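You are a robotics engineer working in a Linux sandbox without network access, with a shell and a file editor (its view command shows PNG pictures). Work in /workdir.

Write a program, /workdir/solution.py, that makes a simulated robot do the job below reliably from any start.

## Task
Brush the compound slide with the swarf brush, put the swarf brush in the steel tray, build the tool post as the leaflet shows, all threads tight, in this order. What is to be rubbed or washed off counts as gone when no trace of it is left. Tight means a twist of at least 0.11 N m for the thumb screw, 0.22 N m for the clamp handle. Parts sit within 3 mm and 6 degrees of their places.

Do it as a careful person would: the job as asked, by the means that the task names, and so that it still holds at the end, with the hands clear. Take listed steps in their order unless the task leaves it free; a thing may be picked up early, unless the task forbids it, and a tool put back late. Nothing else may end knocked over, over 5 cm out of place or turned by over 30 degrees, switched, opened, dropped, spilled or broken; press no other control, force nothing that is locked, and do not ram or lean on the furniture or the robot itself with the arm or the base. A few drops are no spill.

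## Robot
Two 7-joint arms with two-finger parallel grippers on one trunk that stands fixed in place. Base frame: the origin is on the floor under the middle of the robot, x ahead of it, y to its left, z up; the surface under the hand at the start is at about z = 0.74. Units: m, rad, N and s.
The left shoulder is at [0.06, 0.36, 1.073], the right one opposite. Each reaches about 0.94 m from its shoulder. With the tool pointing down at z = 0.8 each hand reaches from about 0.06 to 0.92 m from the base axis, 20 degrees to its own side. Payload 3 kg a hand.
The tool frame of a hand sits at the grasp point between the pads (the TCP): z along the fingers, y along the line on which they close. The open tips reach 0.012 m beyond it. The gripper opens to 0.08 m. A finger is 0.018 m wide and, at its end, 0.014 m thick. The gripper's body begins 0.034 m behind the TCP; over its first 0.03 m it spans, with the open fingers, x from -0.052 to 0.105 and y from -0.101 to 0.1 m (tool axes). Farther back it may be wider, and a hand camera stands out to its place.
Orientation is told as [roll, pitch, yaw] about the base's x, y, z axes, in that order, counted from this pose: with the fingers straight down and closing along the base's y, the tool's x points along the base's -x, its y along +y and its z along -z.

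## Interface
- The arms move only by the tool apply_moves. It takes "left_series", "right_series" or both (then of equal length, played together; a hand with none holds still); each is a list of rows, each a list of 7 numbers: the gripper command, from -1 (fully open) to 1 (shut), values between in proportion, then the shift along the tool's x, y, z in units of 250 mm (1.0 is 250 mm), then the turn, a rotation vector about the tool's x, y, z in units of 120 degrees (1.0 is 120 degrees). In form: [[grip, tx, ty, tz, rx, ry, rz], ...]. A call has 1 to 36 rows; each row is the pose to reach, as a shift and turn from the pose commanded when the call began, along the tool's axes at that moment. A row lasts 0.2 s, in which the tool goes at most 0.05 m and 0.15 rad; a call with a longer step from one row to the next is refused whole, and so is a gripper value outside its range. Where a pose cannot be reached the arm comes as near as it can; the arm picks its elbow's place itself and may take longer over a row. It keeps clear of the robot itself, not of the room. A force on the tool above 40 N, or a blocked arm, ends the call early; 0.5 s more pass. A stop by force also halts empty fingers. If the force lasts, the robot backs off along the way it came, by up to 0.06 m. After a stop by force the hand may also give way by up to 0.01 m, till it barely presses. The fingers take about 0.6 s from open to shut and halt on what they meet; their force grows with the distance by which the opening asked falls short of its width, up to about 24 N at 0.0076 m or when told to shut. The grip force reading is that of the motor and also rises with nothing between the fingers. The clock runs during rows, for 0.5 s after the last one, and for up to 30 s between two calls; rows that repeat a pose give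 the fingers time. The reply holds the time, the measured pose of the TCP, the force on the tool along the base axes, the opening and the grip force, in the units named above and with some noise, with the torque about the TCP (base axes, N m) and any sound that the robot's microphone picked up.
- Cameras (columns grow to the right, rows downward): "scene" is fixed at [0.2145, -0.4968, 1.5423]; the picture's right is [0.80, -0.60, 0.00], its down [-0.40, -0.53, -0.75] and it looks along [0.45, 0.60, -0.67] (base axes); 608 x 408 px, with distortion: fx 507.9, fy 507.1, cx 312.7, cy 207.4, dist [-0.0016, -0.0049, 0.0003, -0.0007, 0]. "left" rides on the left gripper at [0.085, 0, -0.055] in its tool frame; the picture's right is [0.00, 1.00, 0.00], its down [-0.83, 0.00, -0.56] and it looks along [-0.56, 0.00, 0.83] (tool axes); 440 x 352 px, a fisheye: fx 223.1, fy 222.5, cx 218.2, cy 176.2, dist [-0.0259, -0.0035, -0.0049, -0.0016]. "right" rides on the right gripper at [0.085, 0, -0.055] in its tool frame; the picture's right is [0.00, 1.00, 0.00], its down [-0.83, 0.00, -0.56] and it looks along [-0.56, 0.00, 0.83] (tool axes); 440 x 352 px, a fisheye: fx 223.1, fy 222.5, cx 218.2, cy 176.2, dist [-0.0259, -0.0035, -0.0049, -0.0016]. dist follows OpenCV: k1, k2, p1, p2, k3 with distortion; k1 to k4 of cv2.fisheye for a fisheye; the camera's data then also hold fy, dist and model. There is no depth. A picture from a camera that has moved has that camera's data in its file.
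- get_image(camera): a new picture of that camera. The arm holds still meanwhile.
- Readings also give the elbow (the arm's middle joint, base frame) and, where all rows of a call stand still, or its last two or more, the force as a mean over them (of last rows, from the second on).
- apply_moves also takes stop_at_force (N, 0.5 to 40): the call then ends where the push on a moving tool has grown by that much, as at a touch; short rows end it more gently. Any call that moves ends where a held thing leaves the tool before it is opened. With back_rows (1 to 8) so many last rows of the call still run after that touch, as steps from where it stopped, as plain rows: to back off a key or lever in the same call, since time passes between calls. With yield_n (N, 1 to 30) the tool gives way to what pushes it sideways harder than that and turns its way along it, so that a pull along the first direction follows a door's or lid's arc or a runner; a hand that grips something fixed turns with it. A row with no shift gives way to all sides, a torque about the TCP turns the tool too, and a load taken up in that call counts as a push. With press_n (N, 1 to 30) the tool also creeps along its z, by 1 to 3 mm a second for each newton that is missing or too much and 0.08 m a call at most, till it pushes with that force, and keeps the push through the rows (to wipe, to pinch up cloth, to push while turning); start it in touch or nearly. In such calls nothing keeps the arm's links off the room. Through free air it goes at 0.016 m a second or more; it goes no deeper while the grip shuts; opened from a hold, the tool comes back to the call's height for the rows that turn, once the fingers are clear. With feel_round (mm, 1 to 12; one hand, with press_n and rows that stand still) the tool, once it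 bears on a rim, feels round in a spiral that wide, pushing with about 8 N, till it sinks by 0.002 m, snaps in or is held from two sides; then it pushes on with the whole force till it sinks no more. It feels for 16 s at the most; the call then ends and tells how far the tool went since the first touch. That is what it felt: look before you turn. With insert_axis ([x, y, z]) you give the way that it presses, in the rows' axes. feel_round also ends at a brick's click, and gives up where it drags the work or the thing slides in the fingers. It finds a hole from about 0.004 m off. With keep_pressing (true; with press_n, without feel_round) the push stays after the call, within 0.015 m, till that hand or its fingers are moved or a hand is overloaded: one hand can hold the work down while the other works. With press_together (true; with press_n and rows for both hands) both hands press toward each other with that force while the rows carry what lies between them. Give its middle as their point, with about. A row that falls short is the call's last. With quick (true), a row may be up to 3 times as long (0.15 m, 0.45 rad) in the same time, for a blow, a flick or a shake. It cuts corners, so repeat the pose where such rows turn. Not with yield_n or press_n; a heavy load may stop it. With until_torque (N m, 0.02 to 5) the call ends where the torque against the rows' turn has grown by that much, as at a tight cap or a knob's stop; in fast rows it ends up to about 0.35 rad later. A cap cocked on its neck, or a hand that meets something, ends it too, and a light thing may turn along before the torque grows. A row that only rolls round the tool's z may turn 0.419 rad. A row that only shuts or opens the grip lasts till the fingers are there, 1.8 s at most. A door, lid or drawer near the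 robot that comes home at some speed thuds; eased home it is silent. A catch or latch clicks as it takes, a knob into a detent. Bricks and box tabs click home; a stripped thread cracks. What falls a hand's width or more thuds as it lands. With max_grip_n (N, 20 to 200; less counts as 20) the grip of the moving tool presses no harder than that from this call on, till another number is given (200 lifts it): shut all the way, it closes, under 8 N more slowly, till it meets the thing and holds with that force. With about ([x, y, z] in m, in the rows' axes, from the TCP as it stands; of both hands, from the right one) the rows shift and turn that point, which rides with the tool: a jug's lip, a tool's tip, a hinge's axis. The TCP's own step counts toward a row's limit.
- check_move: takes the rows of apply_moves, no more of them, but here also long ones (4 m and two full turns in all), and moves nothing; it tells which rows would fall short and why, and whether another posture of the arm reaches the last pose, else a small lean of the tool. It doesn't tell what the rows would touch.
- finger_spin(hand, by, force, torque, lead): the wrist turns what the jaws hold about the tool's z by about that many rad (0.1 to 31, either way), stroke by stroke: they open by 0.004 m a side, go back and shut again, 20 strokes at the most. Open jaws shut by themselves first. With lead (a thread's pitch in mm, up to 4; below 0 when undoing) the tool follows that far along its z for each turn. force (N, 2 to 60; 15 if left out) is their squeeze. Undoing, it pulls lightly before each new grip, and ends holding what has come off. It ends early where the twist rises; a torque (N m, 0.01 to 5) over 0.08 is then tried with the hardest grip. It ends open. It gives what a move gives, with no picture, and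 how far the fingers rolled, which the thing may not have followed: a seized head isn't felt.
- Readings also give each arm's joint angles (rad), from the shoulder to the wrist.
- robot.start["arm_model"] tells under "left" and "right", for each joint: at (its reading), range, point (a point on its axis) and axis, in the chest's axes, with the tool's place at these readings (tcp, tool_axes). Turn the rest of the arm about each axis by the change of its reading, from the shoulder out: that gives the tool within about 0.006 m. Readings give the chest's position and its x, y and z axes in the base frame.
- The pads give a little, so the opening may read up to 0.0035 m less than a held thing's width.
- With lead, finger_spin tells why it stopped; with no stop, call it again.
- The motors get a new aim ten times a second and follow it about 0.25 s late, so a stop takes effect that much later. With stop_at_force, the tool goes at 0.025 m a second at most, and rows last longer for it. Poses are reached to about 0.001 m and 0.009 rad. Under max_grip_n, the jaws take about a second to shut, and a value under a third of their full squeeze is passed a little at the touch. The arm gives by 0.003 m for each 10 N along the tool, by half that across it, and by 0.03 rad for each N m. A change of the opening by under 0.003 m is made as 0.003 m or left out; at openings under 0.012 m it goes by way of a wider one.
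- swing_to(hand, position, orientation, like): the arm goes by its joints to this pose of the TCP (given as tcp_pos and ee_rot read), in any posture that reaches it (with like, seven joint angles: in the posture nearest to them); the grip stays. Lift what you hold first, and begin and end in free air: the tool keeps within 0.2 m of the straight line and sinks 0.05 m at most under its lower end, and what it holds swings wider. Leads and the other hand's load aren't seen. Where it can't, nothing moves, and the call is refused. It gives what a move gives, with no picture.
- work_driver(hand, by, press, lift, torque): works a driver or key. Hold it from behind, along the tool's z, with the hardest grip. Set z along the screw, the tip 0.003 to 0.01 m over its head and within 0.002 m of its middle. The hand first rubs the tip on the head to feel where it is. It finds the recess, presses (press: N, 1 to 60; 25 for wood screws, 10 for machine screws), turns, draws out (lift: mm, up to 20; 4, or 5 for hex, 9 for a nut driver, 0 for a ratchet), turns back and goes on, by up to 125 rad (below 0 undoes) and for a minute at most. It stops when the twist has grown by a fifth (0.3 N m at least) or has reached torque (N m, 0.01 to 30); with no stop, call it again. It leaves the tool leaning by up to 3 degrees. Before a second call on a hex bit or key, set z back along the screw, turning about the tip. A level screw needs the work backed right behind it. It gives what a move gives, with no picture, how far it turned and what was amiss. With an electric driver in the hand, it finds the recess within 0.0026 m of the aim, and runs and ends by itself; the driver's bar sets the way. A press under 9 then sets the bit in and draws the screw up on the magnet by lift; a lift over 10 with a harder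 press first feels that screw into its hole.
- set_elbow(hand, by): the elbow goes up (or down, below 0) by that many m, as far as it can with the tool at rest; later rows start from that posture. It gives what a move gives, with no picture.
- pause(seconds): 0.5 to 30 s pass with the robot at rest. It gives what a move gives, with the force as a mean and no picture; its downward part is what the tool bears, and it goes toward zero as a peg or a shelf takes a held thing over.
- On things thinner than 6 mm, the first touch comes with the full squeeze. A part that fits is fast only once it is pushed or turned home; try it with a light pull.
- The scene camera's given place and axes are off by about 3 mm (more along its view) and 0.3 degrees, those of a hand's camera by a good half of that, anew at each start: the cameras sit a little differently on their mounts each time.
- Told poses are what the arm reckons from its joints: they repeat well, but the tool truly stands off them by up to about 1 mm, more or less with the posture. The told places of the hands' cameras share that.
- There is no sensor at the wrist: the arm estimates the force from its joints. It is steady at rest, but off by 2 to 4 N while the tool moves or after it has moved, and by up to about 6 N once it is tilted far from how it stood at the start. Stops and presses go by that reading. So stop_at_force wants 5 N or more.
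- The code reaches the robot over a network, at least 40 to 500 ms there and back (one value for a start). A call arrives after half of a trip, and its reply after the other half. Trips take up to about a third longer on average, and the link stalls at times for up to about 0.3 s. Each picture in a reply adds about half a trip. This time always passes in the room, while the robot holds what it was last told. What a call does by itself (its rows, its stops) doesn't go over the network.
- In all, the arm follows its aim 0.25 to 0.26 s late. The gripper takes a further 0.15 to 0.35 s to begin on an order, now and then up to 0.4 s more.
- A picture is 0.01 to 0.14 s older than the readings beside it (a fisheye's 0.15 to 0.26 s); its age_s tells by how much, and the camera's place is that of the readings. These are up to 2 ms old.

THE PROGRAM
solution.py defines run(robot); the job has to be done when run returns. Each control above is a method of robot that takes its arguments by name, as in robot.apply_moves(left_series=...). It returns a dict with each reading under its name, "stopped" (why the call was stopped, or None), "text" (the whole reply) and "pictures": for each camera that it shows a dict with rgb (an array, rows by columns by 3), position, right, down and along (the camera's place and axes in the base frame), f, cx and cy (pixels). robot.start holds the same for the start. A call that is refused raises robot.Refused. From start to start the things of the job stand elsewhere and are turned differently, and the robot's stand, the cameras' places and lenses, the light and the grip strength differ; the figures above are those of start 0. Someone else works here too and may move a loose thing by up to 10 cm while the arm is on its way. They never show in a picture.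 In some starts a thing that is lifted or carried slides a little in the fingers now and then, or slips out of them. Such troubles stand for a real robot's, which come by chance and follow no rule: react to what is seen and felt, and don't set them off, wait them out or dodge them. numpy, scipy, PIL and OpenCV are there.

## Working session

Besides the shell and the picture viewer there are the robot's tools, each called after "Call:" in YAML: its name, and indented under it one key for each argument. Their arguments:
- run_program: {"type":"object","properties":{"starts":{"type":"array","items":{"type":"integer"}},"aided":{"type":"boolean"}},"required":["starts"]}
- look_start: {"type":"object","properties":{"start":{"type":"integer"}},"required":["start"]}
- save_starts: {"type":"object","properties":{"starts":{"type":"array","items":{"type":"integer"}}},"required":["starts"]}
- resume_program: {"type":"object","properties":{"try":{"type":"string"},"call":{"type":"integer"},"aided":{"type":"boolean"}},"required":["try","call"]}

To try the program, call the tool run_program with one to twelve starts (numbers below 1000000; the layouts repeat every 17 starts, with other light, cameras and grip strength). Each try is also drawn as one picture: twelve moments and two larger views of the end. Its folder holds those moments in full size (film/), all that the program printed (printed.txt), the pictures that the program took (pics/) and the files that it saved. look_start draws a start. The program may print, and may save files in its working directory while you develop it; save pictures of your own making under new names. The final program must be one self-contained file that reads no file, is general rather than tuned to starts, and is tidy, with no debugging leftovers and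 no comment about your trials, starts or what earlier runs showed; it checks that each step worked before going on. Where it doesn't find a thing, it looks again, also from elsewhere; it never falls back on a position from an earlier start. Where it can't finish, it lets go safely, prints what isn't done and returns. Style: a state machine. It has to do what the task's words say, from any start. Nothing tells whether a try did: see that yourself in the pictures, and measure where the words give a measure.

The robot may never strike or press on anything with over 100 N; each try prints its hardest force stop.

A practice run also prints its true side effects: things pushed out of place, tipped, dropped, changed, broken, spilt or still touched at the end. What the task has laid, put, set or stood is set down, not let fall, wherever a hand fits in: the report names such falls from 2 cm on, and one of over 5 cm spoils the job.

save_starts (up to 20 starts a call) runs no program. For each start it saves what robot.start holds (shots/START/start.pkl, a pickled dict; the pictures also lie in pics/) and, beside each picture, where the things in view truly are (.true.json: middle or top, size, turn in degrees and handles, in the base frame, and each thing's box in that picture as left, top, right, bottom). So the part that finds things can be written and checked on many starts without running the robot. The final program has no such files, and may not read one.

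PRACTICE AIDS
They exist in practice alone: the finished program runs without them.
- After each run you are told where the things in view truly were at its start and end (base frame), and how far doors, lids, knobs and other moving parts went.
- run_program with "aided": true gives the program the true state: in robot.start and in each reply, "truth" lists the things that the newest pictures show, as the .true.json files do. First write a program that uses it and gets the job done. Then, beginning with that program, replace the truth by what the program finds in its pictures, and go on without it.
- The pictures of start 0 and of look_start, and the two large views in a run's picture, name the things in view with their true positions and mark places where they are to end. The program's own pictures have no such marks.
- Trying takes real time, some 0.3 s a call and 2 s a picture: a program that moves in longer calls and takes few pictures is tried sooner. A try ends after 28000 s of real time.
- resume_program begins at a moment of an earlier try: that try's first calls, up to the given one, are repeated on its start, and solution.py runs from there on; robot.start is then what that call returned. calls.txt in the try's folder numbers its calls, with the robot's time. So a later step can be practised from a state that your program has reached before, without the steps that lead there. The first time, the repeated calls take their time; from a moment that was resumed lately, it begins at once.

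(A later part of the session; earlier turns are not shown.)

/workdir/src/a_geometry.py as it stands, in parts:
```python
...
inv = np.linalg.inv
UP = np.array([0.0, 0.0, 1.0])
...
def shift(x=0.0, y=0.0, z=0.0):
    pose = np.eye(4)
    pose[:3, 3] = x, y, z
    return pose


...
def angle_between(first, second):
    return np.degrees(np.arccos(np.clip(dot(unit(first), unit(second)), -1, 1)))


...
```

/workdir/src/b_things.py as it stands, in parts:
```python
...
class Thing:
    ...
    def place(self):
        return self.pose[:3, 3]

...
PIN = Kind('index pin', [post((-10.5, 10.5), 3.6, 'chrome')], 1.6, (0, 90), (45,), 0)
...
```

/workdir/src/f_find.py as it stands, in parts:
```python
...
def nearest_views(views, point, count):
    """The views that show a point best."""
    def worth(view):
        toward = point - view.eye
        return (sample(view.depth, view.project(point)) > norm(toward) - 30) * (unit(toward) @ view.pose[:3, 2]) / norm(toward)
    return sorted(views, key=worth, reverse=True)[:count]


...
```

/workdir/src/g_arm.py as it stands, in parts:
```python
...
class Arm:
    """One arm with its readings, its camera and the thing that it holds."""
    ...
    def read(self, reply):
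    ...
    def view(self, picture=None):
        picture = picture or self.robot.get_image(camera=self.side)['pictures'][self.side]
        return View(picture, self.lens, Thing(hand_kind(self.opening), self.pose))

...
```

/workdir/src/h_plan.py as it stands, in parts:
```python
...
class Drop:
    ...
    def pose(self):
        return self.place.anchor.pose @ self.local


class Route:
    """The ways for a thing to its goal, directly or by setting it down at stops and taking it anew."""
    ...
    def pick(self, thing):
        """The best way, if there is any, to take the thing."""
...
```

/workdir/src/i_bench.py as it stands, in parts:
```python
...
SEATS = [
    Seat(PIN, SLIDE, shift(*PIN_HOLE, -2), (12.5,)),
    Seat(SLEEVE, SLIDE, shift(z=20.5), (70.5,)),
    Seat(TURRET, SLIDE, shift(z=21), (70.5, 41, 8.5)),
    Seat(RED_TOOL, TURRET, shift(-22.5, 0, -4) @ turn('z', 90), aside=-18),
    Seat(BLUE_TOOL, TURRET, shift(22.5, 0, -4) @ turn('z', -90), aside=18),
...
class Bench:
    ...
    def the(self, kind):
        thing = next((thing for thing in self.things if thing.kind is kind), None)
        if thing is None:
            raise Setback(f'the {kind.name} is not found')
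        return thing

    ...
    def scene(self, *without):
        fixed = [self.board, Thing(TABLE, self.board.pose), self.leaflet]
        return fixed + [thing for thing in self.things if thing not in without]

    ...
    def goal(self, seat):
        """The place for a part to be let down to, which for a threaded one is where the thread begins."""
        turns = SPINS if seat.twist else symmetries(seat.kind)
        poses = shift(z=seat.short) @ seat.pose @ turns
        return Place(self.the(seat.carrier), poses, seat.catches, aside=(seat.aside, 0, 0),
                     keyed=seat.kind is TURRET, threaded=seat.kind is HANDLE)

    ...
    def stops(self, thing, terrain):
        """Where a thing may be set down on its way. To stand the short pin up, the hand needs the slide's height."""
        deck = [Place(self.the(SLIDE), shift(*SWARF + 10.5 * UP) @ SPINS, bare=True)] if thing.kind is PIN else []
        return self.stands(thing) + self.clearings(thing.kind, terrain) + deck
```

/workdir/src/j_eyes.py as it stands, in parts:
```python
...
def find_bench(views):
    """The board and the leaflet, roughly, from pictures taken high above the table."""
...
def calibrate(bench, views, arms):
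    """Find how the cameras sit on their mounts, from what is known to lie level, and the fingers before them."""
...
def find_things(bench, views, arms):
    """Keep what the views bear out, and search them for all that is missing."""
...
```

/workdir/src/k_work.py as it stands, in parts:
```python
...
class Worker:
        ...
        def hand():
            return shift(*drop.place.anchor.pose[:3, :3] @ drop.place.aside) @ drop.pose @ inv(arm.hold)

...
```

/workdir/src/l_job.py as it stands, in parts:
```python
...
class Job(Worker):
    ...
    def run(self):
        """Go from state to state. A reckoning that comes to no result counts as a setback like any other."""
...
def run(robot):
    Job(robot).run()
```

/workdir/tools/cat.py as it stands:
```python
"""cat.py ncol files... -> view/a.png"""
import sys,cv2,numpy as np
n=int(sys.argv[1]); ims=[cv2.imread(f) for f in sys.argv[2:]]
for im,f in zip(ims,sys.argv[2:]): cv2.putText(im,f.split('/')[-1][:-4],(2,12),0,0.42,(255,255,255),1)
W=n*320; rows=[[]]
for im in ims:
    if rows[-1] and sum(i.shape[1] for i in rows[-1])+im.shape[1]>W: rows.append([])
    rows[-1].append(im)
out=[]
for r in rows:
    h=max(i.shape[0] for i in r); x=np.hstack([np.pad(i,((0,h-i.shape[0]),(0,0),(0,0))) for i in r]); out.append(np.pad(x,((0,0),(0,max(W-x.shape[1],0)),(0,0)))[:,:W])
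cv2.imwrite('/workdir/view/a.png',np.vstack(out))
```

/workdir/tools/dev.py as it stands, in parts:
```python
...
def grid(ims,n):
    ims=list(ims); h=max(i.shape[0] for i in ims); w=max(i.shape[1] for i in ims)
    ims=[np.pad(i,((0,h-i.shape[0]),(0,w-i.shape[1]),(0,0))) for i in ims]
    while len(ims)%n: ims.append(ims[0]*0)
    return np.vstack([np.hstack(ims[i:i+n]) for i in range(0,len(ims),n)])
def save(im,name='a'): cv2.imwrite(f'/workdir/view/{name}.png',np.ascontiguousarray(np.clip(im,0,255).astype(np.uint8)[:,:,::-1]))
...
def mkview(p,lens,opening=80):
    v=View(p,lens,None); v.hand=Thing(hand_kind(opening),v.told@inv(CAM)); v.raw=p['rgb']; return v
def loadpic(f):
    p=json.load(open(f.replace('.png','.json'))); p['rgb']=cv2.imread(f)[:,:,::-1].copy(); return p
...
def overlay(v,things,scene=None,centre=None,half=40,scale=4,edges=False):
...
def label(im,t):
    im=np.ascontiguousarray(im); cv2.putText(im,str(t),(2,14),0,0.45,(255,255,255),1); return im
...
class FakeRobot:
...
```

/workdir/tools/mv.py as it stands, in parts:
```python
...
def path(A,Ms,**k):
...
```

```bash
cd /workdir && cat src/c* src/b*; P=runs/058_start70/pics; python3 tools/cat.py 3 $P/180_right.png $P/182_right.png $P/184_right.png $P/187_right.png $P/189_right.png $P/191_right.png
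```

```text
# ---------------------------------------------------------------- cameras

# Log brightness, blue over red and green over both, all as against the board: mean and spread.
COLOUR_AXES = np.float32([[1 / 3, -1, -0.5], [1 / 3, 0, 1], [1 / 3, 1, -0.5]])
LOOKS = {
    'board': ((0.0, 0.0, 0.0), (0.2, 0.04, 0.012)),
    'table': ((-0.46, 0.09, -0.07), (0.17, 0.08, 0.014)),
    'fixture': ((-0.55, -0.17, -0.025), (0.4, 0.13, 0.03)),
    'hand': ((-0.3, 0.3, -0.07), (0.6, 0.2, 0.05)),
    'paper': ((0.25, 0.38, -0.06), (0.3, 0.08, 0.03)),
    'tray': ((-0.5, 0.4, -0.05), (0.3, 0.07, 0.02)),
    'slide': ((-0.05, 0.39, -0.06), (0.4, 0.06, 0.02)),
    'chrome': ((0.0, 0.25, -0.06), (0.4, 0.16, 0.035)),
    'dark': ((-0.9, 0.22, -0.05), (0.45, 0.14, 0.035)),
    'brass': ((-0.55, -0.5, 0.12), (0.5, 0.25, 0.07)),
    'bristle': ((-1.2, 0.15, -0.04), (0.35, 0.12, 0.03)),
    'ferrule': ((-0.55, -0.11, 0.04), (0.25, 0.12, 0.03)),
    'green': ((-0.6, 0.4, 0.36), (0.3, 0.14, 0.14)),
    'red': ((-0.55, -0.5, -0.38), (0.35, 0.2, 0.1)),
    'blue': ((-0.45, 0.95, -0.16), (0.35, 0.25, 0.04)),
    'tip': ((-0.35, -0.05, 0.02), (0.45, 0.25, 0.07)),
}


def likelihood(colours, means, spreads):
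    """Log likelihood of the colours under a long-tailed law, and their squared misfit."""
    misfit = ((colours - means) / spreads) ** 2 @ np.ones(3, np.float32)
    return -np.log(spreads) @ np.ones(3, np.float32) - 3.5 * np.log1p(misfit / 4), misfit


class Lens:
    """A hand's fisheye camera, and how it truly sits on its mount."""

    def __init__(self, picture):
        self.focus = np.array([picture['f'], picture['fy']])
        self.centre = np.array([picture['cx'], picture['cy']])
        self.bend = np.r_[np.array(picture['dist'])[::-1], 1]
        self.pose = np.eye(4)
        height, width = picture['rgb'].shape[:2]
        flat = (np.dstack(np.meshgrid(np.arange(width), np.arange(height))) - self.centre) / self.focus
        angles = np.linspace(0, 1.25, 200)
        off = np.interp(norm(flat)[..., None], angles * np.polyval(self.bend, angles ** 2), angles)
        self.rays = np.dstack([unit(flat) * np.sin(off), np.cos(off)])
        self.usable = off[..., 0] < 0.98

    def project(self, points):
        aside = norm(points[..., :2])[..., None] + 1e-9
        off = np.minimum(np.arctan2(aside, points[..., 2:]), 1.3)
        return points[..., :2] * (off * np.polyval(self.bend, off * off) / aside) * self.focus + self.centre


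def sample(image, pixels, outside=0.0):
    """The image's values at pixel places of any shape, interpolated."""
    flat = np.ascontiguousarray(pixels, np.float32).reshape(-1, 2)
    padded = np.zeros((len(flat) // 1024 + 1, 1024, 2), np.float32)
    padded.reshape(-1, 2)[:len(flat)] = flat
    values = cv2.remap(image, padded, None, cv2.INTER_LINEAR, borderValue=(outside,) * 3)
    return values.reshape(-1, *image.shape[2:])[:len(flat)].reshape(pixels.shape[:-1] + image.shape[2:])


class View:
    """One picture of a hand's camera; hand is the gripper as it stood, which hides part of the room."""

    def __init__(self, picture, lens, hand):
        self.lens, self.hand = lens, hand
        self.told = shift(*np.array(picture['position']) * 1000)
        self.told[:3, :3] = Rotation.from_matrix(np.array([picture[k] for k in ('right', 'down', 'along')]).T).as_matrix()
        self.rgb = cv2.GaussianBlur(picture['rgb'].astype(np.float32), (0, 0), 0.6)
        self.colours = None

    @property
    def pose(self):
        return self.told @ self.lens.pose

    @property
    def eye(self):
        return self.pose[:3, 3]

    def project(self, points):
        pose = self.pose
        return self.lens.project((points - pose[:3, 3]) @ pose[:3, :3])

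    def gradients(self, points):
        """How the pixel of each point moves with its x, y and z: shape (..., 3, 2)."""
        return (self.project(points[..., None, :] + 0.1 * np.eye(3)) - self.project(points)[..., None, :]) / 0.1

    def shows(self, points, things):
        """Which points lie in the picture with none of the things in front of them."""
        shown = sample(self.lens.usable.astype(np.float32), self.project(points)) > 0.99
        if not shown.any():
            return shown
        reach = norm(self.eye - points)
        ways = (self.eye - points) / reach[:, None]
        for shape in (shape for thing in [self.hand, *things] for shape in thing.shapes()):
            toward = shape.pose[:3, 3] - self.eye
            close = shown & (toward @ toward - (ways @ toward) ** 2 < shape.half @ shape.half)
            if close.any():
                near, far = shape.span(points[close], ways[close])
                shown[close] = ~((near < far) & (far > 0) & (near < reach[close] - 20))
        return shown

    def expect(self, things):
        """Take note of what the known things should look like here, so that anything else stands out.

        The first call also finds the colour of the light, from where the board should be bare.
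        """
        self.depth = np.where(self.lens.usable, 1e4, 0).astype(np.float32)
        looks = np.full(self.depth.shape, len(LOOKS))
        eye, rays = self.eye, self.lens.rays @ self.pose[:3, :3].T
        for shape in (shape for thing in [self.hand, *things] for shape in thing.shapes()):
            toward = shape.pose[:3, 3] - eye
            beside = toward @ toward - shape.half @ shape.half
            close = np.nonzero(rays @ toward > (np.sqrt(beside) if beside > 0 else -np.inf))
            near, far = shape.span(eye, rays[close])
            hit = (near < far) & (near > 0) & (near < self.depth[close])
            close = close[0][hit], close[1][hit]
            self.depth[close], looks[close] = near[hit], list(LOOKS).index(shape.look)
        where = {look: looks == i for i, look in enumerate(LOOKS)}
        means, spreads = np.array([*LOOKS.values(), LOOKS['hand']], np.float32)[looks].transpose(2, 0, 1, 3)
        if self.colours is None:
            choices = (where['board'] & (self.depth < 450), where['board'] | where['table'], self.lens.usable)
            reference = next(pixels for pixels in choices if pixels.sum() > 3000)
            colours = np.log(self.rgb + 10) @ COLOUR_AXES
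            self.colours = colours - np.median((colours - means)[reference], 0)
        off = self.colours - means
        for look, tighter in (('board', (0.8, 0.9, 0.9)), ('table', (0.8, 0.55, 0.9))):
            plain = (where[look] & (norm(off / spreads) < 3.5)).astype(np.float32)
            local = cv2.blur(off * plain[..., None], (25, 25)) / (cv2.blur(plain, (25, 25))[..., None] + 0.03)
            means[where[look]] += local[where[look]]
            spreads[where[look]] *= np.float32(tighter)
        self.expected, misfit = likelihood(self.colours, means, spreads)
        even = (ndimage.maximum_filter(looks, 4) == ndimage.minimum_filter(looks, 4)) & (looks < len(LOOKS))
        self.telling = np.float32(np.where(even, 1, 0.4) * ~where['paper'])
        self.on_table = where['table']
        shade, odd = np.clip((means - self.colours)[..., 0] / 0.3 - 0.4, -1, 0.5), np.clip(misfit / 5 - 1, -1, 1)
        mirror = np.maximum(np.maximum(shade, 0.3 * odd), np.where(self.on_table, 0, -0.3))
        self.evidences = {look: np.float32(value * self.telling)
                          for look, value in (('shade', shade), ('odd', odd), ('mirror', mirror))}

    def evidence(self, look):
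        """Per pixel, from -1 to 1: does it show this look rather than what was expected?"""
        if look not in self.evidences:
            likely, misfit = likelihood(self.colours, *np.float32(LOOKS[look]))
            value = np.clip(np.minimum((likely - self.expected) / 2.5, 1.3 - misfit / 7), -1, 1)
            if look in ('dark', 'chrome'):
                value[self.on_table] = np.maximum(value, 0.3 * self.evidences['odd'])[self.on_table]
            self.evidences[look] = np.float32(value * self.telling)
        return self.evidences[look]


# ---------------------------------------------------------------- the things of the job

@dataclass(eq=False)
class Kind:
    """The build of one sort of thing, in its own frame: z up when it stands as it is meant to.

    It rests on a flat top at the tilts in rests, and may be met at those in leans; a tilt is about y, or a
    pair about y and x. It looks the same again after a turn of repeat about z, which is 0 for round things.
    """
    name: str
    shapes: list
    spacing: float = 3.0
    rests: tuple = (0,)
    leans: tuple = ()
    repeat: float = 360

    @cached_property
    def creases(self):
        """The sharp edges, without those where a shape runs flush into another of its look."""
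        kept = []
        for shape in self.shapes:
            rows, alike = shape.creases(self.spacing), [other for other in self.shapes if other.look == shape.look]
            points, _, first, second = rows.transpose(1, 0, 2)
            ahead, left, right = (np.min([other.distance(points + 0.3 * way) for other in alike], 0) < 0
                                  for way in (first + second, first - second, second - first))
            kept.append(rows[ahead | ~(left | right) | (dot(first, second) > 0.5)])
        return np.concatenate(kept)

    @cached_property
    def skin(self):
        """Surface points, their normals and the look at each."""
        patches = [shape.skin(self.spacing) for shape in self.shapes]
        looks = np.concatenate([shape.looks_at(rows[:, 0]) for shape, rows in zip(self.shapes, patches)])
        points, normals = np.concatenate(patches).transpose(1, 0, 2)
        bare = np.min([shape.distance(points + 0.3 * unit(normals)) for shape in self.shapes], 0) > 0
        return points[bare], normals[bare], looks[bare]

    @cached_property
    def radius(self):
        return max(norm(shape.corners()).max() for shape in self.shapes)


@dataclass(eq=False)
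class Thing:
    kind: Kind
    pose: np.ndarray

    @property
    def place(self):
        return self.pose[:3, 3]

    def shapes(self):
        return [shape.moved(self.pose) for shape in self.kind.shapes]

    def outline(self, eye):
        """Rows of point, tangent and two normals along all lines that may show as edges."""
        eye = point_in(inv(self.pose), eye)
        rows = np.concatenate([self.kind.creases] + [s.limbs(eye, self.kind.spacing) for s in self.kind.shapes])
        rows = rows @ self.pose[:3, :3].T
        rows[:, 0] += self.place
        return rows


def board_shapes():
    shapes = [block((-140, 140), (-360, 360), (-15, 0), 'board'),
              block((-99, -71), (-125.6, 34.4), (0, 15.5), 'fixture', [(*at, 4.1) for at in RACK_HOLES]),
              block((-99, -71), (-169.6, -141.6), (0, 7.5), 'fixture', [(*PIN_STAND, 4.2)]),
              post((0, 9), 5.7, 'fixture', at=HANDLE_PEG)]
    shapes += [post((0, 8), 5.1, 'fixture', at=at) for at in PEGS]
    for x, y in itertools.product((-1, 1), repeat=2):
        shapes += [block((25 + 14 * x, 25 + 44 * x), (-10.3 + 74 * y, -10.3 + 84 * y), (0, 5.5), 'fixture'),
                   block((25 + 34 * x, 25 + 44 * x), (-10.3 + 54 * y, -10.3 + 74 * y), (0, 5.5), 'fixture')]
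    for (x, y), along in itertools.product(((35, 231.5), (40, -200.3)), (-25, 25)):
        shapes.append(block((x + along - 4, x + along + 4), (y - 13, y + 13), (0, 7), 'fixture'))
    return shapes + [block((-105.5, -64.5), (y - 4, y + 4), (0, 6), 'fixture') for y in (122, 227)]


def turning_tool(colour):
    return Kind(f'{colour} tool', [block((-52, 44), (-6, 6), (-6, 6), colour),
                                   block((44, 56), (-5, 6), (-6, 5), 'tip')], 4)


RACK_HOLES = [(-85, 20.4), (-85, -23.6), (-85, -67.6), (-85, -111.6)]
PIN_STAND = (-85, -155.6)
PEGS = [(-85, -205.6), (-85, -257.8), (-85, -312.6)]
HANDLE_PEG = (21.3, -275.2)
HANDLE_BALL = (70, 0, 26)
PIN_HOLE = (-19, -19)
SCREW_HOLES = [(22.5, 22.5), (-22.5, -22.5), (22.5, -22.5), (-22.5, 22.5)]
TABLE_TOP = -15

TABLE = Kind('table', [block((-200, 400), (-800, 800), (-50, TABLE_TOP), 'table')], 50)
LEAFLET = Kind('leaflet', [block((-211, 211), (0, 302), (-2, 0), 'paper').moved(foot @ turn('x', 62))
                           for foot in (turn('z', -90), shift(284) @ turn('z', 90))], 12)
BOARD = Kind('board', board_shapes(), 7)
TRAY = Kind('tray', [block((-136, 136), (-37, 37), (0, 4), 'tray')]
            + [block((-130, 130), (34 * side, 37 * side), (4, 18), 'tray') for side in (-1, 1)]
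            + [block((133 * side, 136 * side), (-31, 31), (4, 18), 'tray') for side in (-1, 1)], 8, repeat=180)
SLIDE = Kind('compound slide', [
    block((-105, 45), (-35, 35), (-13, 0), 'slide', [(*PIN_HOLE, 4.2)]),
    block((-101, 41), (-30.5, 30.5), (-26, -13), 'dark'),
    post((0, 70.5), 6, 'chrome'),
    rod((-105, 0, -12), (-121.5, 0, -12), 12, 'chrome'),
    block((-135, -129), (-29, 29), (-16.5, -7.5), 'chrome'),
    rod((-135, 22.3, -12), (-165, 22.3, -12), 4, 'chrome')], 5)
BRUSH = Kind('swarf brush', [
    block((-104, 6), (-4.6, 4.6), (-5, 5), 'green'),
    *flanks([(-104, 4.6), (-86, 9.7), (-41, 7), (-13, 8.2), (6, 17.6)], (-5, 5), 'green'),
    block((6, 19), (-17.6, 17.6), (-5, 5), 'green'),
    block((19, 46), (-18.5, 18.5), (-7, 7), 'ferrule'),
    block((46, 98), (-18, 18), (-6, 6), 'bristle')], 4)
PIN = Kind('index pin', [post((-10.5, 10.5), 3.6, 'chrome')], 1.6, (0, 90), (45,), 0)
SLEEVE = Kind('centre sleeve', [post((-20.5, 20.5), 9.6, 'brass', 6.4)], 3, (0, 90), (25, 65), 0)
TURRET = Kind('tool turret', [
    block((-29, 29), (-29, 29), (7, 21), 'dark', [(0, 0, 10.1)] + [(*at, 4) for at in SCREW_HOLES]),
    block((-16, 16), (-16, 16), (-10, 7), 'dark'),
    block((-29, 29), (-29, 29), (-21, -10), 'dark', [(0, 0, 10.1)])],
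    4, (0,), (15,), 90)
TOOLS = RED_TOOL, BLUE_TOOL = turning_tool('red'), turning_tool('blue')
SCREW = Kind('thumb screw', [post((-5.6, 5.4), 8.7, 'chrome'), post((-35.5, -5.6), 3.6, 'dark')],
             2.5, (0, 80.2, 180), (25, 50, 65, 95, 110), 0)
WASHER = Kind('thrust washer', [post((-1.7, 1.7), 12.8, 'brass', 6.1)], 2.5, (0,), (25, 50), 0)
COLLAR = Kind('spacing collar', [post((-6.8, 6.8), 11.6, 'chrome', 6.3)], 2.5, (0, 90), (22, 45, 68), 0)
HANDLE = Kind('clamp handle', [
    post((-18, 0), 13.7, 'dark'),
    post((0, 18), 12.1, 'dark'),
    rod((12, 0, 10.9), (62, 0, 23.2), 3.4, 'chrome'),
    ball(HANDLE_BALL, 9.7, 'dark')], 3, (), (5, 40, 165, (0, 90), (0, -90), (-9, 90), (-9, -90), (0, 135), (0, -135)))
LEVER = Kind('lever of the clamp handle', HANDLE.shapes[2:], 2)
LYING = ((3, 90), (3, -90))
REVERSIBLE = (PIN, SLEEVE, WASHER, COLLAR)

# Where the board's holes, pegs and bars hold things.
STANDS = {SCREW: [shift(*at, 36) for at in RACK_HOLES], PIN: [shift(*PIN_STAND, 10.5)],
          SLEEVE: [shift(*PEGS[0], 20.5)], WASHER: [shift(*PEGS[1], 8.6)], COLLAR: [shift(*PEGS[2], 7)],
          HANDLE: [shift(*HANDLE_PEG, 19)], BRUSH: [shift(-85, 156, 13.5) @ turn('z', -90)]}
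```

View /workdir/view/a.png

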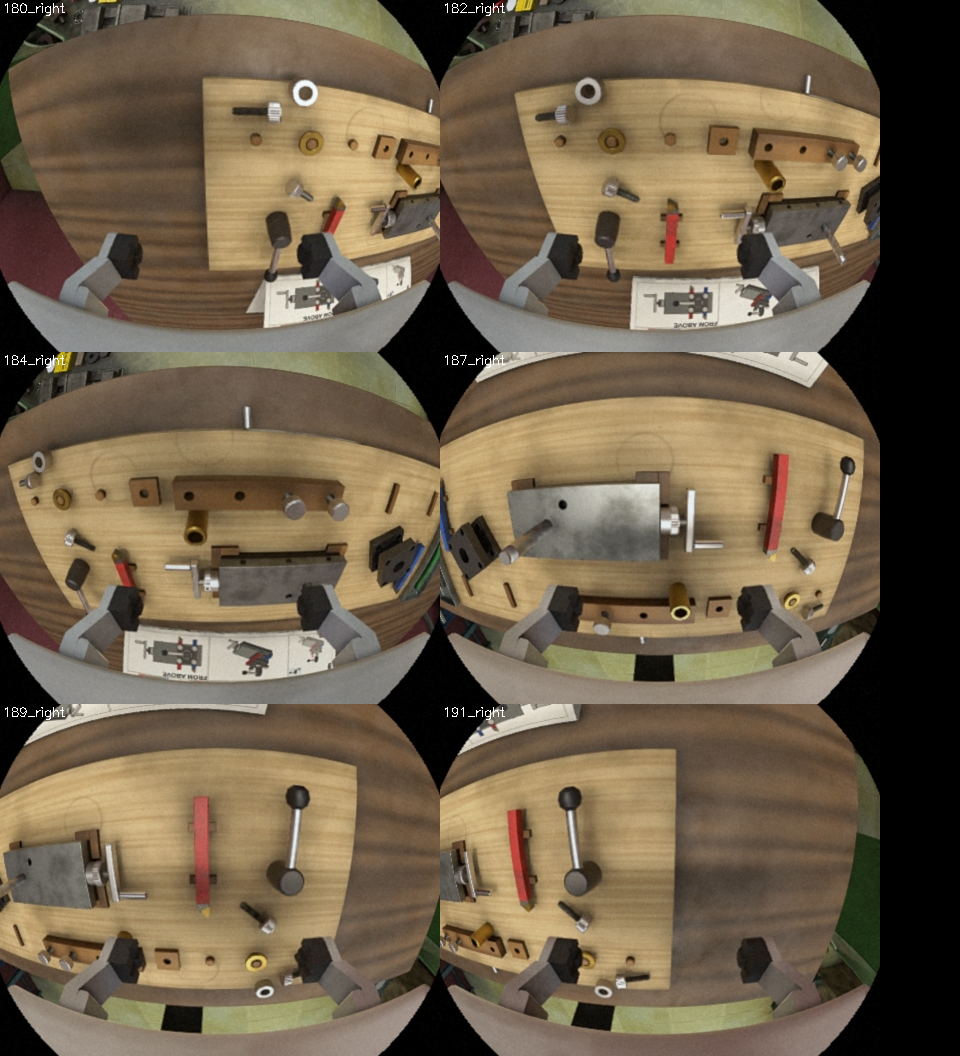

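```bash
cd /workdir && export OMP_NUM_THREADS=1 OPENBLAS_NUM_THREADS=1 && cat > tools/redo.py <<'EOF'
"""rebuild the first survey from the pics of a final-build run"""
exec(open('/workdir/tools/dev.py').read())
def files(run): return sorted(glob.glob(f'/workdir/runs/{run}/pics/*_[lr]*.png'),key=lambda f:int(os.path.basename(f).split('_')[0]))
def views_of(run,arms,a,b,opening=80):
    out=[]
    for f in files(run):
        n=int(os.path.basename(f).split('_')[0])
        if a<=n<=b:
            arm=arms['right' in os.path.basename(f)]
            v=mkview(loadpic(f),arm.lens,opening); v.hand.pose=v.told@inv(arm.mount)@arm.offset; v.n=n; out.append(v)
    return out
def first(run):
    r=FakeRobot(int(run.split('start')[1])); arms=[Arm(r,'left'),Arm(r,'right')]
    bench=find_bench([arm.view(r.start['pictures'][arm.side]) for arm in arms])
    views=views_of(run,arms,1,200)[:12]
    calibrate(bench,views,arms); find_things(bench,views,arms)
    for arm in arms: arm.offset=shift(*arm.pads)
    return bench,arms,views
def listing(bench):
    for t in bench.things: print(t.kind.name,t.place.round(1),'tilt',angle_between(t.pose[:3,2],UP).round(),t.pose[:3,2].round(2))
EOF
cat > /tmp/a.py <<'EOF'
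exec(open('/workdir/tools/redo.py').read())
def offered(t,o,g,s):
    if t.kind is PIN and o>0.4: print('   offer',t.place.round(1),t.pose[:3,2].round(2),round(o,2),round(g),round(s,2))
bench,arms,views=first('058_start70'); listing(bench)
pin=bench.the(PIN)
save(grid([label(overlay(v,[pin],bench.scene(),pin.place,30,5),v.n) for v in nearest_views(views,pin.place,6)],3))
terrain=bench.terrain(pin)
route=Route(PIN,bench.goal(SEATS[0]),bench.stops(pin,terrain),terrain,arms,lambda *s:np.zeros(s))
print(route.pick(pin))
EOF
python3 /tmp/a.py
```

```text
board [745.7   64.22 755.  ] 0.13 50.021763 0.61
calibration left [-0.92 -0.89 -0.58 -0.18  0.05 -0.01] pads [-0.06  0.03  0.68] [0.02 0.05 0.03]
calibration right [ 0.76 -0.56 -0.52 -0.28  0.03 -0.07] pads [0.44 0.63 0.89] [0.05 0.03 0.05]
calibration left [-0.87 -0.44 -0.8  -0.09  0.06  0.  ] pads [-0.24  0.08  0.45] [0.03 0.03 0.03]
calibration right [ 0.83 -0.24 -0.67 -0.23  0.01 -0.07] pads [0.29 0.65 0.74] [0.06 0.02 0.06]
   offer [ 713.4 -194.7  764.8] [ 0.32 -0.66  0.68] 0.49 47 0.37
   offer [ 716.3 -201.4  764.4] [-0.6   0.49  0.63] 0.46 52 0.42
   offer [ 715.6 -192.7  760.5] [0.83 0.53 0.18] 0.5 60 0.4
   offer [ 630.4 -234.8  765.6] [-0.98 -0.13 -0.16] 0.45 94 0.66
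   offer [ 634.3 -238.5  758.6] [0.99 0.11 0.  ] 0.44 34 0.23
   offer [ 634.1 -238.5  758.6] [0.99 0.13 0.  ] 0.42 36 0.24
   offer [ 604.  -209.7  761.3] [0.03 0.96 0.26] 0.5 71 0.5
   offer [ 620.5 -210.4  761.1] [-0.35 -0.9   0.26] 0.43 48 0.33
   offer [ 603.9 -209.6  761.3] [0.01 0.96 0.27] 0.5 71 0.5
   offer [ 607.9 -149.3  761.1] [-0.59  0.76 -0.26] 0.44 73 0.49
   offer [ 606.9 -154.6  759.5] [-0.99  0.06  0.08] 0.41 53 0.35
   offer [ 705.6 -292.3  758.6] [ 0.82 -0.57 -0.  ] 0.43 56 0.39
   offer [ 705.  -292.8  761.7] [ 0.95 -0.03  0.32] 0.41 68 0.49
   offer [ 703.9 -293.3  761.6] [-0.71  0.64 -0.31] 0.44 71 0.49
   offer [593.5   4.3 740.2] [-0.99 -0.06  0.12] 0.72 65 0.51
   offer [594.3   4.5 739.6] [1.   0.05 0.03] 0.81 59 0.49
   offer [594.2   4.4 739.6] [1.   0.05 0.02] 0.78 58 0.49
   offer [ 717.  -304.9  743.5] [-0.6  0.8  0. ] 0.49 46 0.39
   offer [ 722.7 -302.9  743.5] [ 0.14  0.99 -0.  ] 0.49 44 0.41
   offer [ 721.6 -303.1  743.5] [-0.03  1.   -0.  ] 0.48 46 0.43
   offer [ 604.  -209.8  761.1] [0.03 0.97 0.25] 0.49 72 0.5
   offer [ 604.  -209.6  761.2] [0.03 0.97 0.25] 0.5 72 0.5
   offer [ 603.9 -209.6  761.3] [-0.01 -0.96 -0.27] 0.5 71 0.5
   offer [ 609.5 -153.8  758.6] [0.67 0.74 0.  ] 0.53 52 0.35
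   offer [ 607.2 -154.6  758.6] [-1.    0.02 -0.  ] 0.42 50 0.34
   offer [ 607.1 -154.9  758.6] [ 1.   -0.04  0.  ] 0.42 47 0.32
found 15 missing []
tray [744.2 385.6 755. ] tilt 0.0 [-0. -0.  1.]
compound slide [769.9  84.4 781. ] tilt 0.0 [-0. -0.  1.]
swarf brush [659.1 221.6 768.5] tilt 1.0 [-0.    0.01  1.  ]
blue tool [780.2 296.5 767.5] tilt 0.0 [-0. -0.  1.]
red tool [ 785.1 -135.5  767.9] tilt 0.0 [ 0. -0.  1.]
tool turret [737.6 214.5 776. ] tilt 0.0 [ 0. -0.  1.]
clamp handle [ 766.5 -210.7  773.8] tilt 4.0 [0.06 0.   1.  ]
centre sleeve [685.4 -40.5 775.5] tilt 0.0 [-0.  0.  1.]
spacing collar [ 610.8 -209.6  761.8] tilt 0.0 [-0. -0.  1.]
thrust washer [ 659.5 -193.6  763.9] tilt 0.0 [-0. -0.  1.]
thumb screw [ 631.  -234.3  764.6] tilt 80.0 [-0.07  0.98  0.17]
thumb screw [ 712.  -201.5  764.6] tilt 80.0 [-0.6  -0.79  0.17]
thumb screw [ 606.6 -149.7  766.2] tilt 49.0 [0.49 0.57 0.66]
thumb screw [ 701.7 -294.9  765.7] tilt 50.0 [-0.6   0.47  0.65]
index pin [594.3   4.5 739.6] tilt 88.0 [1.   0.05 0.03]
drag inf ('left', array([598.,   6., 764.]), array([ 0.87,  0.  , -0.5 ]), array([0., 1., 0.]), array([27., 18.,  0.]))
None
```

View /workdir/view/a.png

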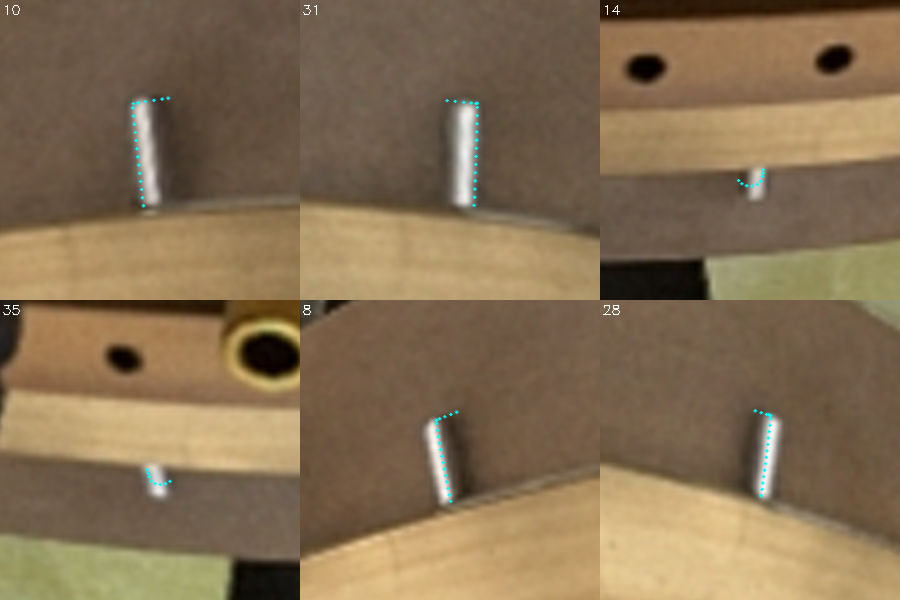

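```bash
cd /workdir; P=runs/058_start70/pics; python3 tools/cat.py 4 $P/255_right.png $P/260_right.png $P/271_right.png $P/357_left.png $P/375_right.png $P/383_right.png $P/446_right.png $P/456_right.png; for s in 67 69 71; do echo; echo == $s; ls runs/058_start$s/pics/*.png | sed 's/.*\///; s/.png//; s/eft//; s/ight//' | tr '\n' ' '; done
```

```text
== 67
000_l 000_r 000_scene 005_l 008_l 010_l 014_l 016_l 019_l 026_r 028_r 031_r 035_r 037_r 040_r 047_l 049_l 052_l 062_l 064_l 074_l 082_l 085_l 092_l 097_l 099_l 101_l 111_l 115_l 123_l 128_l 131_l 133_l 136_l 145_l 149_l 154_l 157_l 159_l 161_l 170_l 175_l 179_l 182_l 185_l 187_l 195_l 204_l 207_l 210_l 212_l 220_l 229_l 232_l 234_l 237_l 241_r 243_r 245_r 249_r 251_r 253_r 261_r 270_r 274_r 276_r 285_r 291_r 295_r 299_r 303_l 357_l 360_l 362_l 364_l 367_l 369_l 371_l 376_r 378_r 380_r 384_l 386_l 388_l 397_l 400_l 404_l 406_l 450_l 456_l 458_l 460_l 463_l 465_l 467_l 472_r 474_r 476_r 480_r 482_r 484_r 488_l 498_l 501_l 504_l 506_l 509_l 511_l 513_l 521_l 528_l 530_l 533_l 542_l 544_l 546_l 549_l 553_l 555_l 560_r 562_r 565_r 568_r 572_r 574_r 579_l 581_l 583_l 592_l 595_l 597_l 600_l 602_l 604_l 609_r 611_r 613_r 616_r 618_r 620_r 626_l 628_l 630_l 638_l 641_l 647_l 649_l 651_l 695_l 698_l 700_l 702_l 711_l 715_l 717_l 720_l 722_l 724_l 730_r 732_r 734_r 737_r 741_r 743_r 748_l 750_l 752_l 
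== 69
000_l 000_r 000_scene 005_l 008_l 010_l 014_l 016_l 019_l 026_r 028_r 031_r 035_r 037_r 040_r 047_l 049_l 052_l 062_l 067_l 087_l 093_l 095_l 097_l 107_l 109_l 118_l 126_l 129_l 135_l 140_r 142_r 144_r 156_l 159_l 164_l 168_r 171_r 173_r 182_r 186_r 191_r 196_l 198_l 200_l 209_l 214_l 218_l 223_r 225_r 227_r 235_r 244_r 248_l 251_l 253_l 261_l 270_l 273_l 275_l 277_l 282_r 284_r 286_r 294_r 298_r 302_r 305_l 350_l 353_l 355_l 357_l 360_l 362_l 364_l 371_r 381_r 384_r 386_r 389_r 391_r 393_r 398_l 400_l 402_l 406_l 408_l 410_l 415_r 426_r 428_r 430_r 433_r 435_r 437_r 442_l 444_l 446_l 450_l 454_l 456_l 459_l 463_l 467_l 477_l 486_r 488_r 490_r 500_r 503_r 509_r 512_l 564_l 567_l 569_l 571_l 576_r 586_r 588_r 590_r 593_r 595_r 597_r 602_l 604_l 606_l 610_l 612_l 614_l 618_l 620_l 622_l 637_r 644_r 648_r 650_r 659_r 661_r 665_r 669_r 672_l 
== 71
000_l 000_r 000_scene 005_l 007_l 010_l 014_l 016_l 019_l 026_r 028_r 031_r 035_r 037_r 040_r 047_l 049_l 052_l 062_l 064_l 074_l 082_l 085_l 092_l 097_r 099_r 101_r 111_r 114_r 119_r 122_r 124_r 127_r 136_r 141_r 145_r 150_l 152_l 154_l 163_l 168_l 172_l 178_r 180_r 182_r 191_r 200_r 204_l 206_l 208_l 217_l 225_l 227_l 234_l 237_l 239_l 242_l 244_l 246_l 252_r 254_r 256_r 259_r 261_r 263_r 269_l 271_l 273_l 282_l 290_l 293_l 295_l 297_l 302_r 304_r 306_r 319_r 321_r 323_r 326_r 330_r 332_r 338_l 340_l 342_l 345_l 347_l 349_l 353_l 357_l 359_l 372_l 376_l 378_l 381_l 383_l 385_l 390_r 392_r 395_r 398_r 400_r 402_r 406_r 408_r 411_r 420_r 423_r 429_r 432_r 476_r 479_r 481_r 483_r 486_r 488_r 490_r 493_r 495_r 497_r 506_r 514_r 518_r 520_r 530_r 533_r 537_r 540_r 584_r 587_r 589_r 591_r 594_r 598_r 600_r 611_r 613_r 615_r 618_r 620_r 622_r 627_l 629_l 631_l 634_l 638_l 640_l 644_l 646_l 648_l 659_l 663_l 665_l 668_l 670_l 672_l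 677_r 680_r 682_r 685_r 689_r 691_r 696_l 698_l 700_l 709_l 718_l 720_l 722_l 731_l 734_l 738_l 740_l 
```

View /workdir/view/a.png

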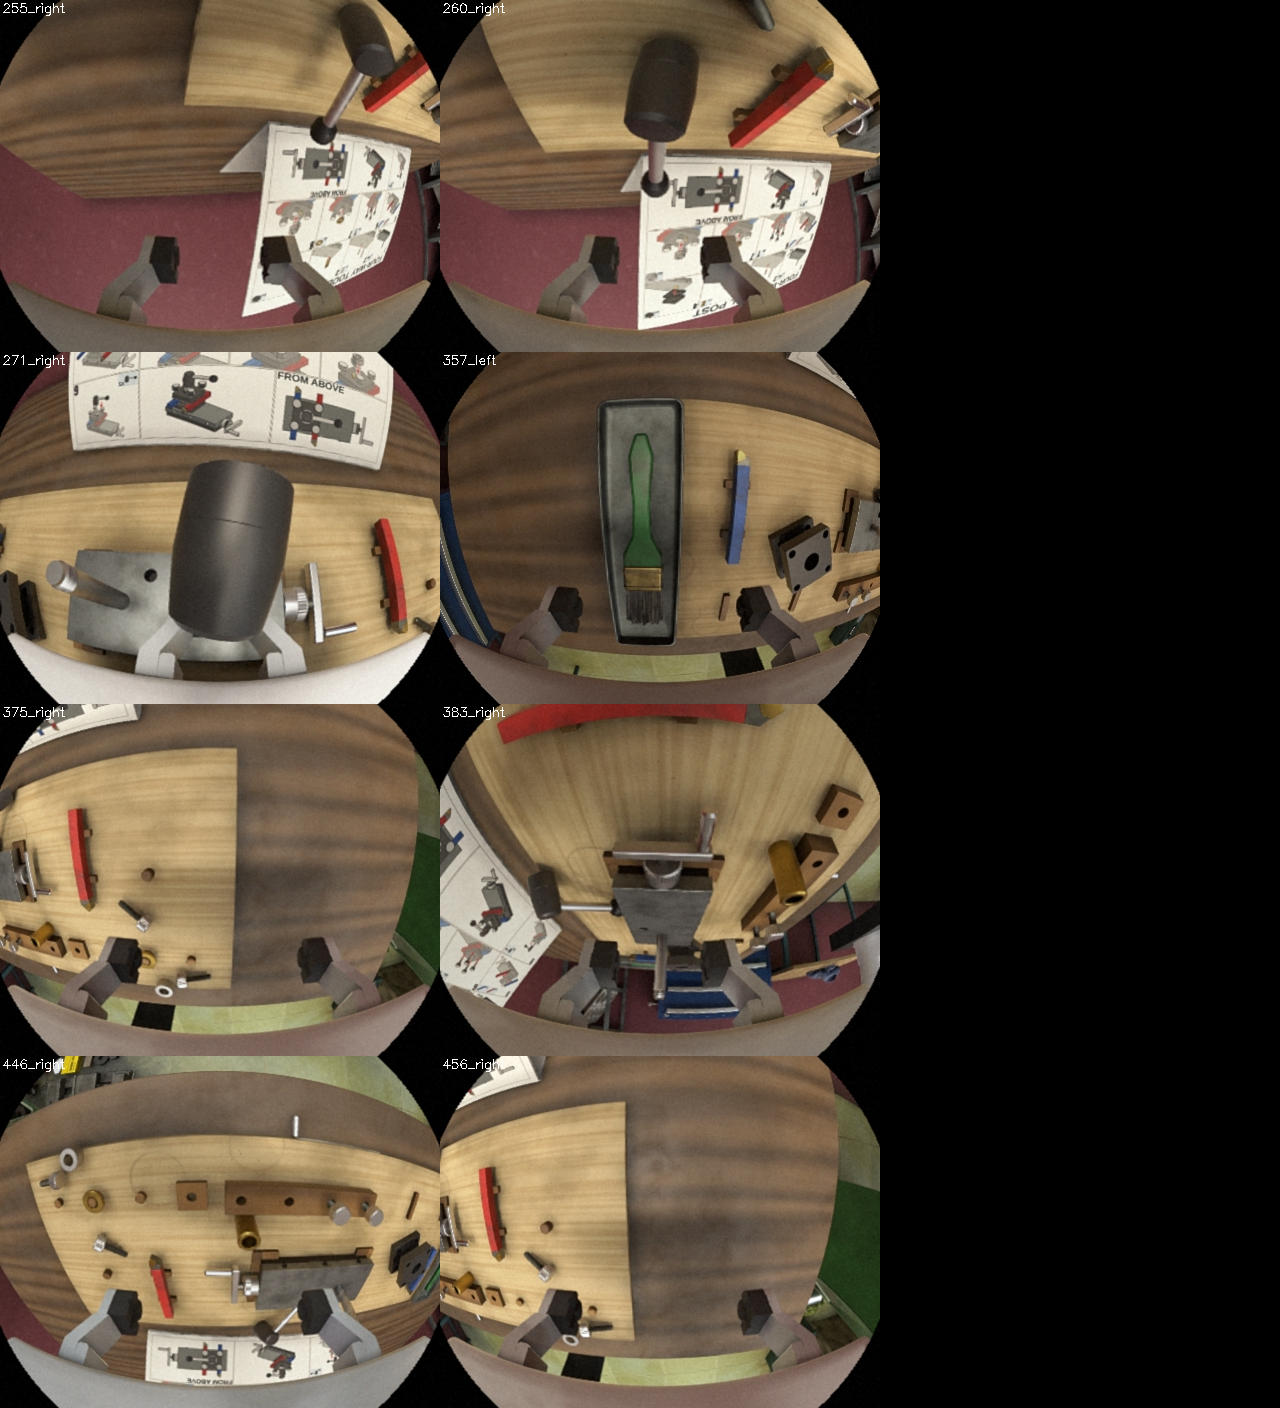

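```bash
cd /workdir; cat > tools/pp.sh <<'EOF'
#!/bin/bash
# pp.sh run ncol n1 n2 ...
r=$1; c=$2; shift 2; f=""; for n in "$@"; do f="$f $(ls /workdir/runs/$r/pics/$(printf %03d $n)_*.png)"; done; python3 /workdir/tools/cat.py $c $f
EOF
chmod +x tools/pp.sh; tools/pp.sh 058_start67 4 450 456 467 488 498 521 528 542 546 583 592 630
```

```text
(no output)
```

View /workdir/view/a.png

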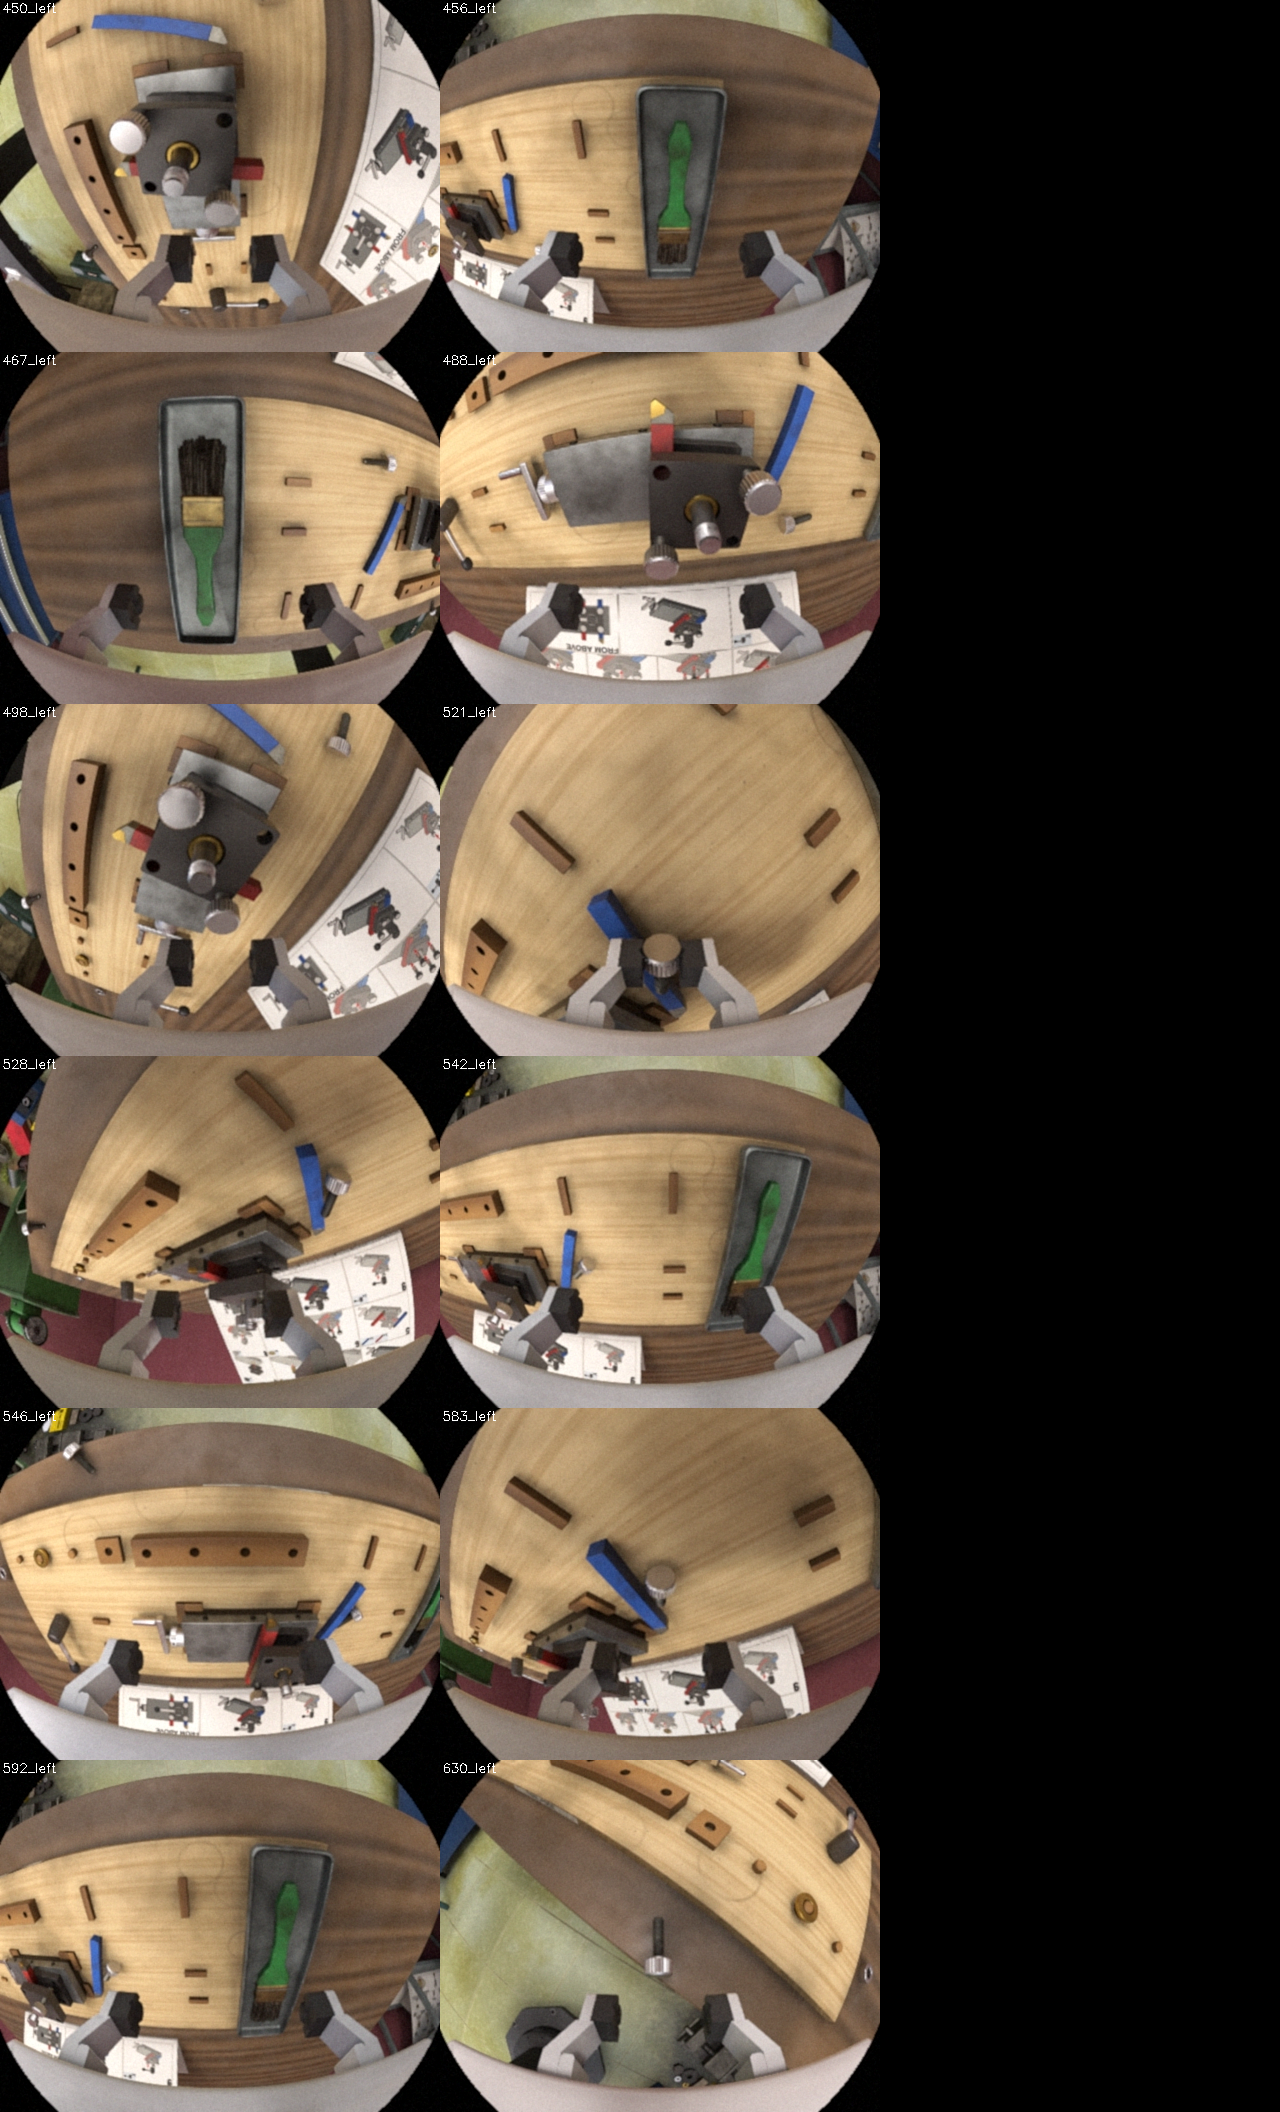

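```bash
cd /workdir && cat tools/cat.py; tools/pp.sh 058_start67 3 237 303 357 362 369 397 404 406 450; python3 - <<'EOF'
import cv2
im=cv2.imread('/workdir/view/a.png'); print(im.shape)
EOF
```

```text
"""cat.py ncol files... -> view/a.png"""
import sys,cv2,numpy as np
n=int(sys.argv[1]); ims=[cv2.imread(f) for f in sys.argv[2:]]
for im,f in zip(ims,sys.argv[2:]): cv2.putText(im,f.split('/')[-1][:-4],(2,12),0,0.42,(255,255,255),1)
W=n*320; rows=[[]]
for im in ims:
    if rows[-1] and sum(i.shape[1] for i in rows[-1])+im.shape[1]>W: rows.append([])
    rows[-1].append(im)
out=[]
for r in rows:
    h=max(i.shape[0] for i in r); x=np.hstack([np.pad(i,((0,h-i.shape[0]),(0,0),(0,0))) for i in r]); out.append(np.pad(x,((0,0),(0,max(W-x.shape[1],0)),(0,0)))[:,:W])
cv2.imwrite('/workdir/view/a.png',np.vstack(out))
(1760, 960, 3)
```

```bash
cd /workdir && sed -i 's/^W=n\*320;/W=n*(440 if ims[0].shape[1]==440 else 320);/' tools/cat.py && tools/pp.sh 058_start67 3 237 303 357 362 369 397 404 406 450
```

```text
(no output)
```

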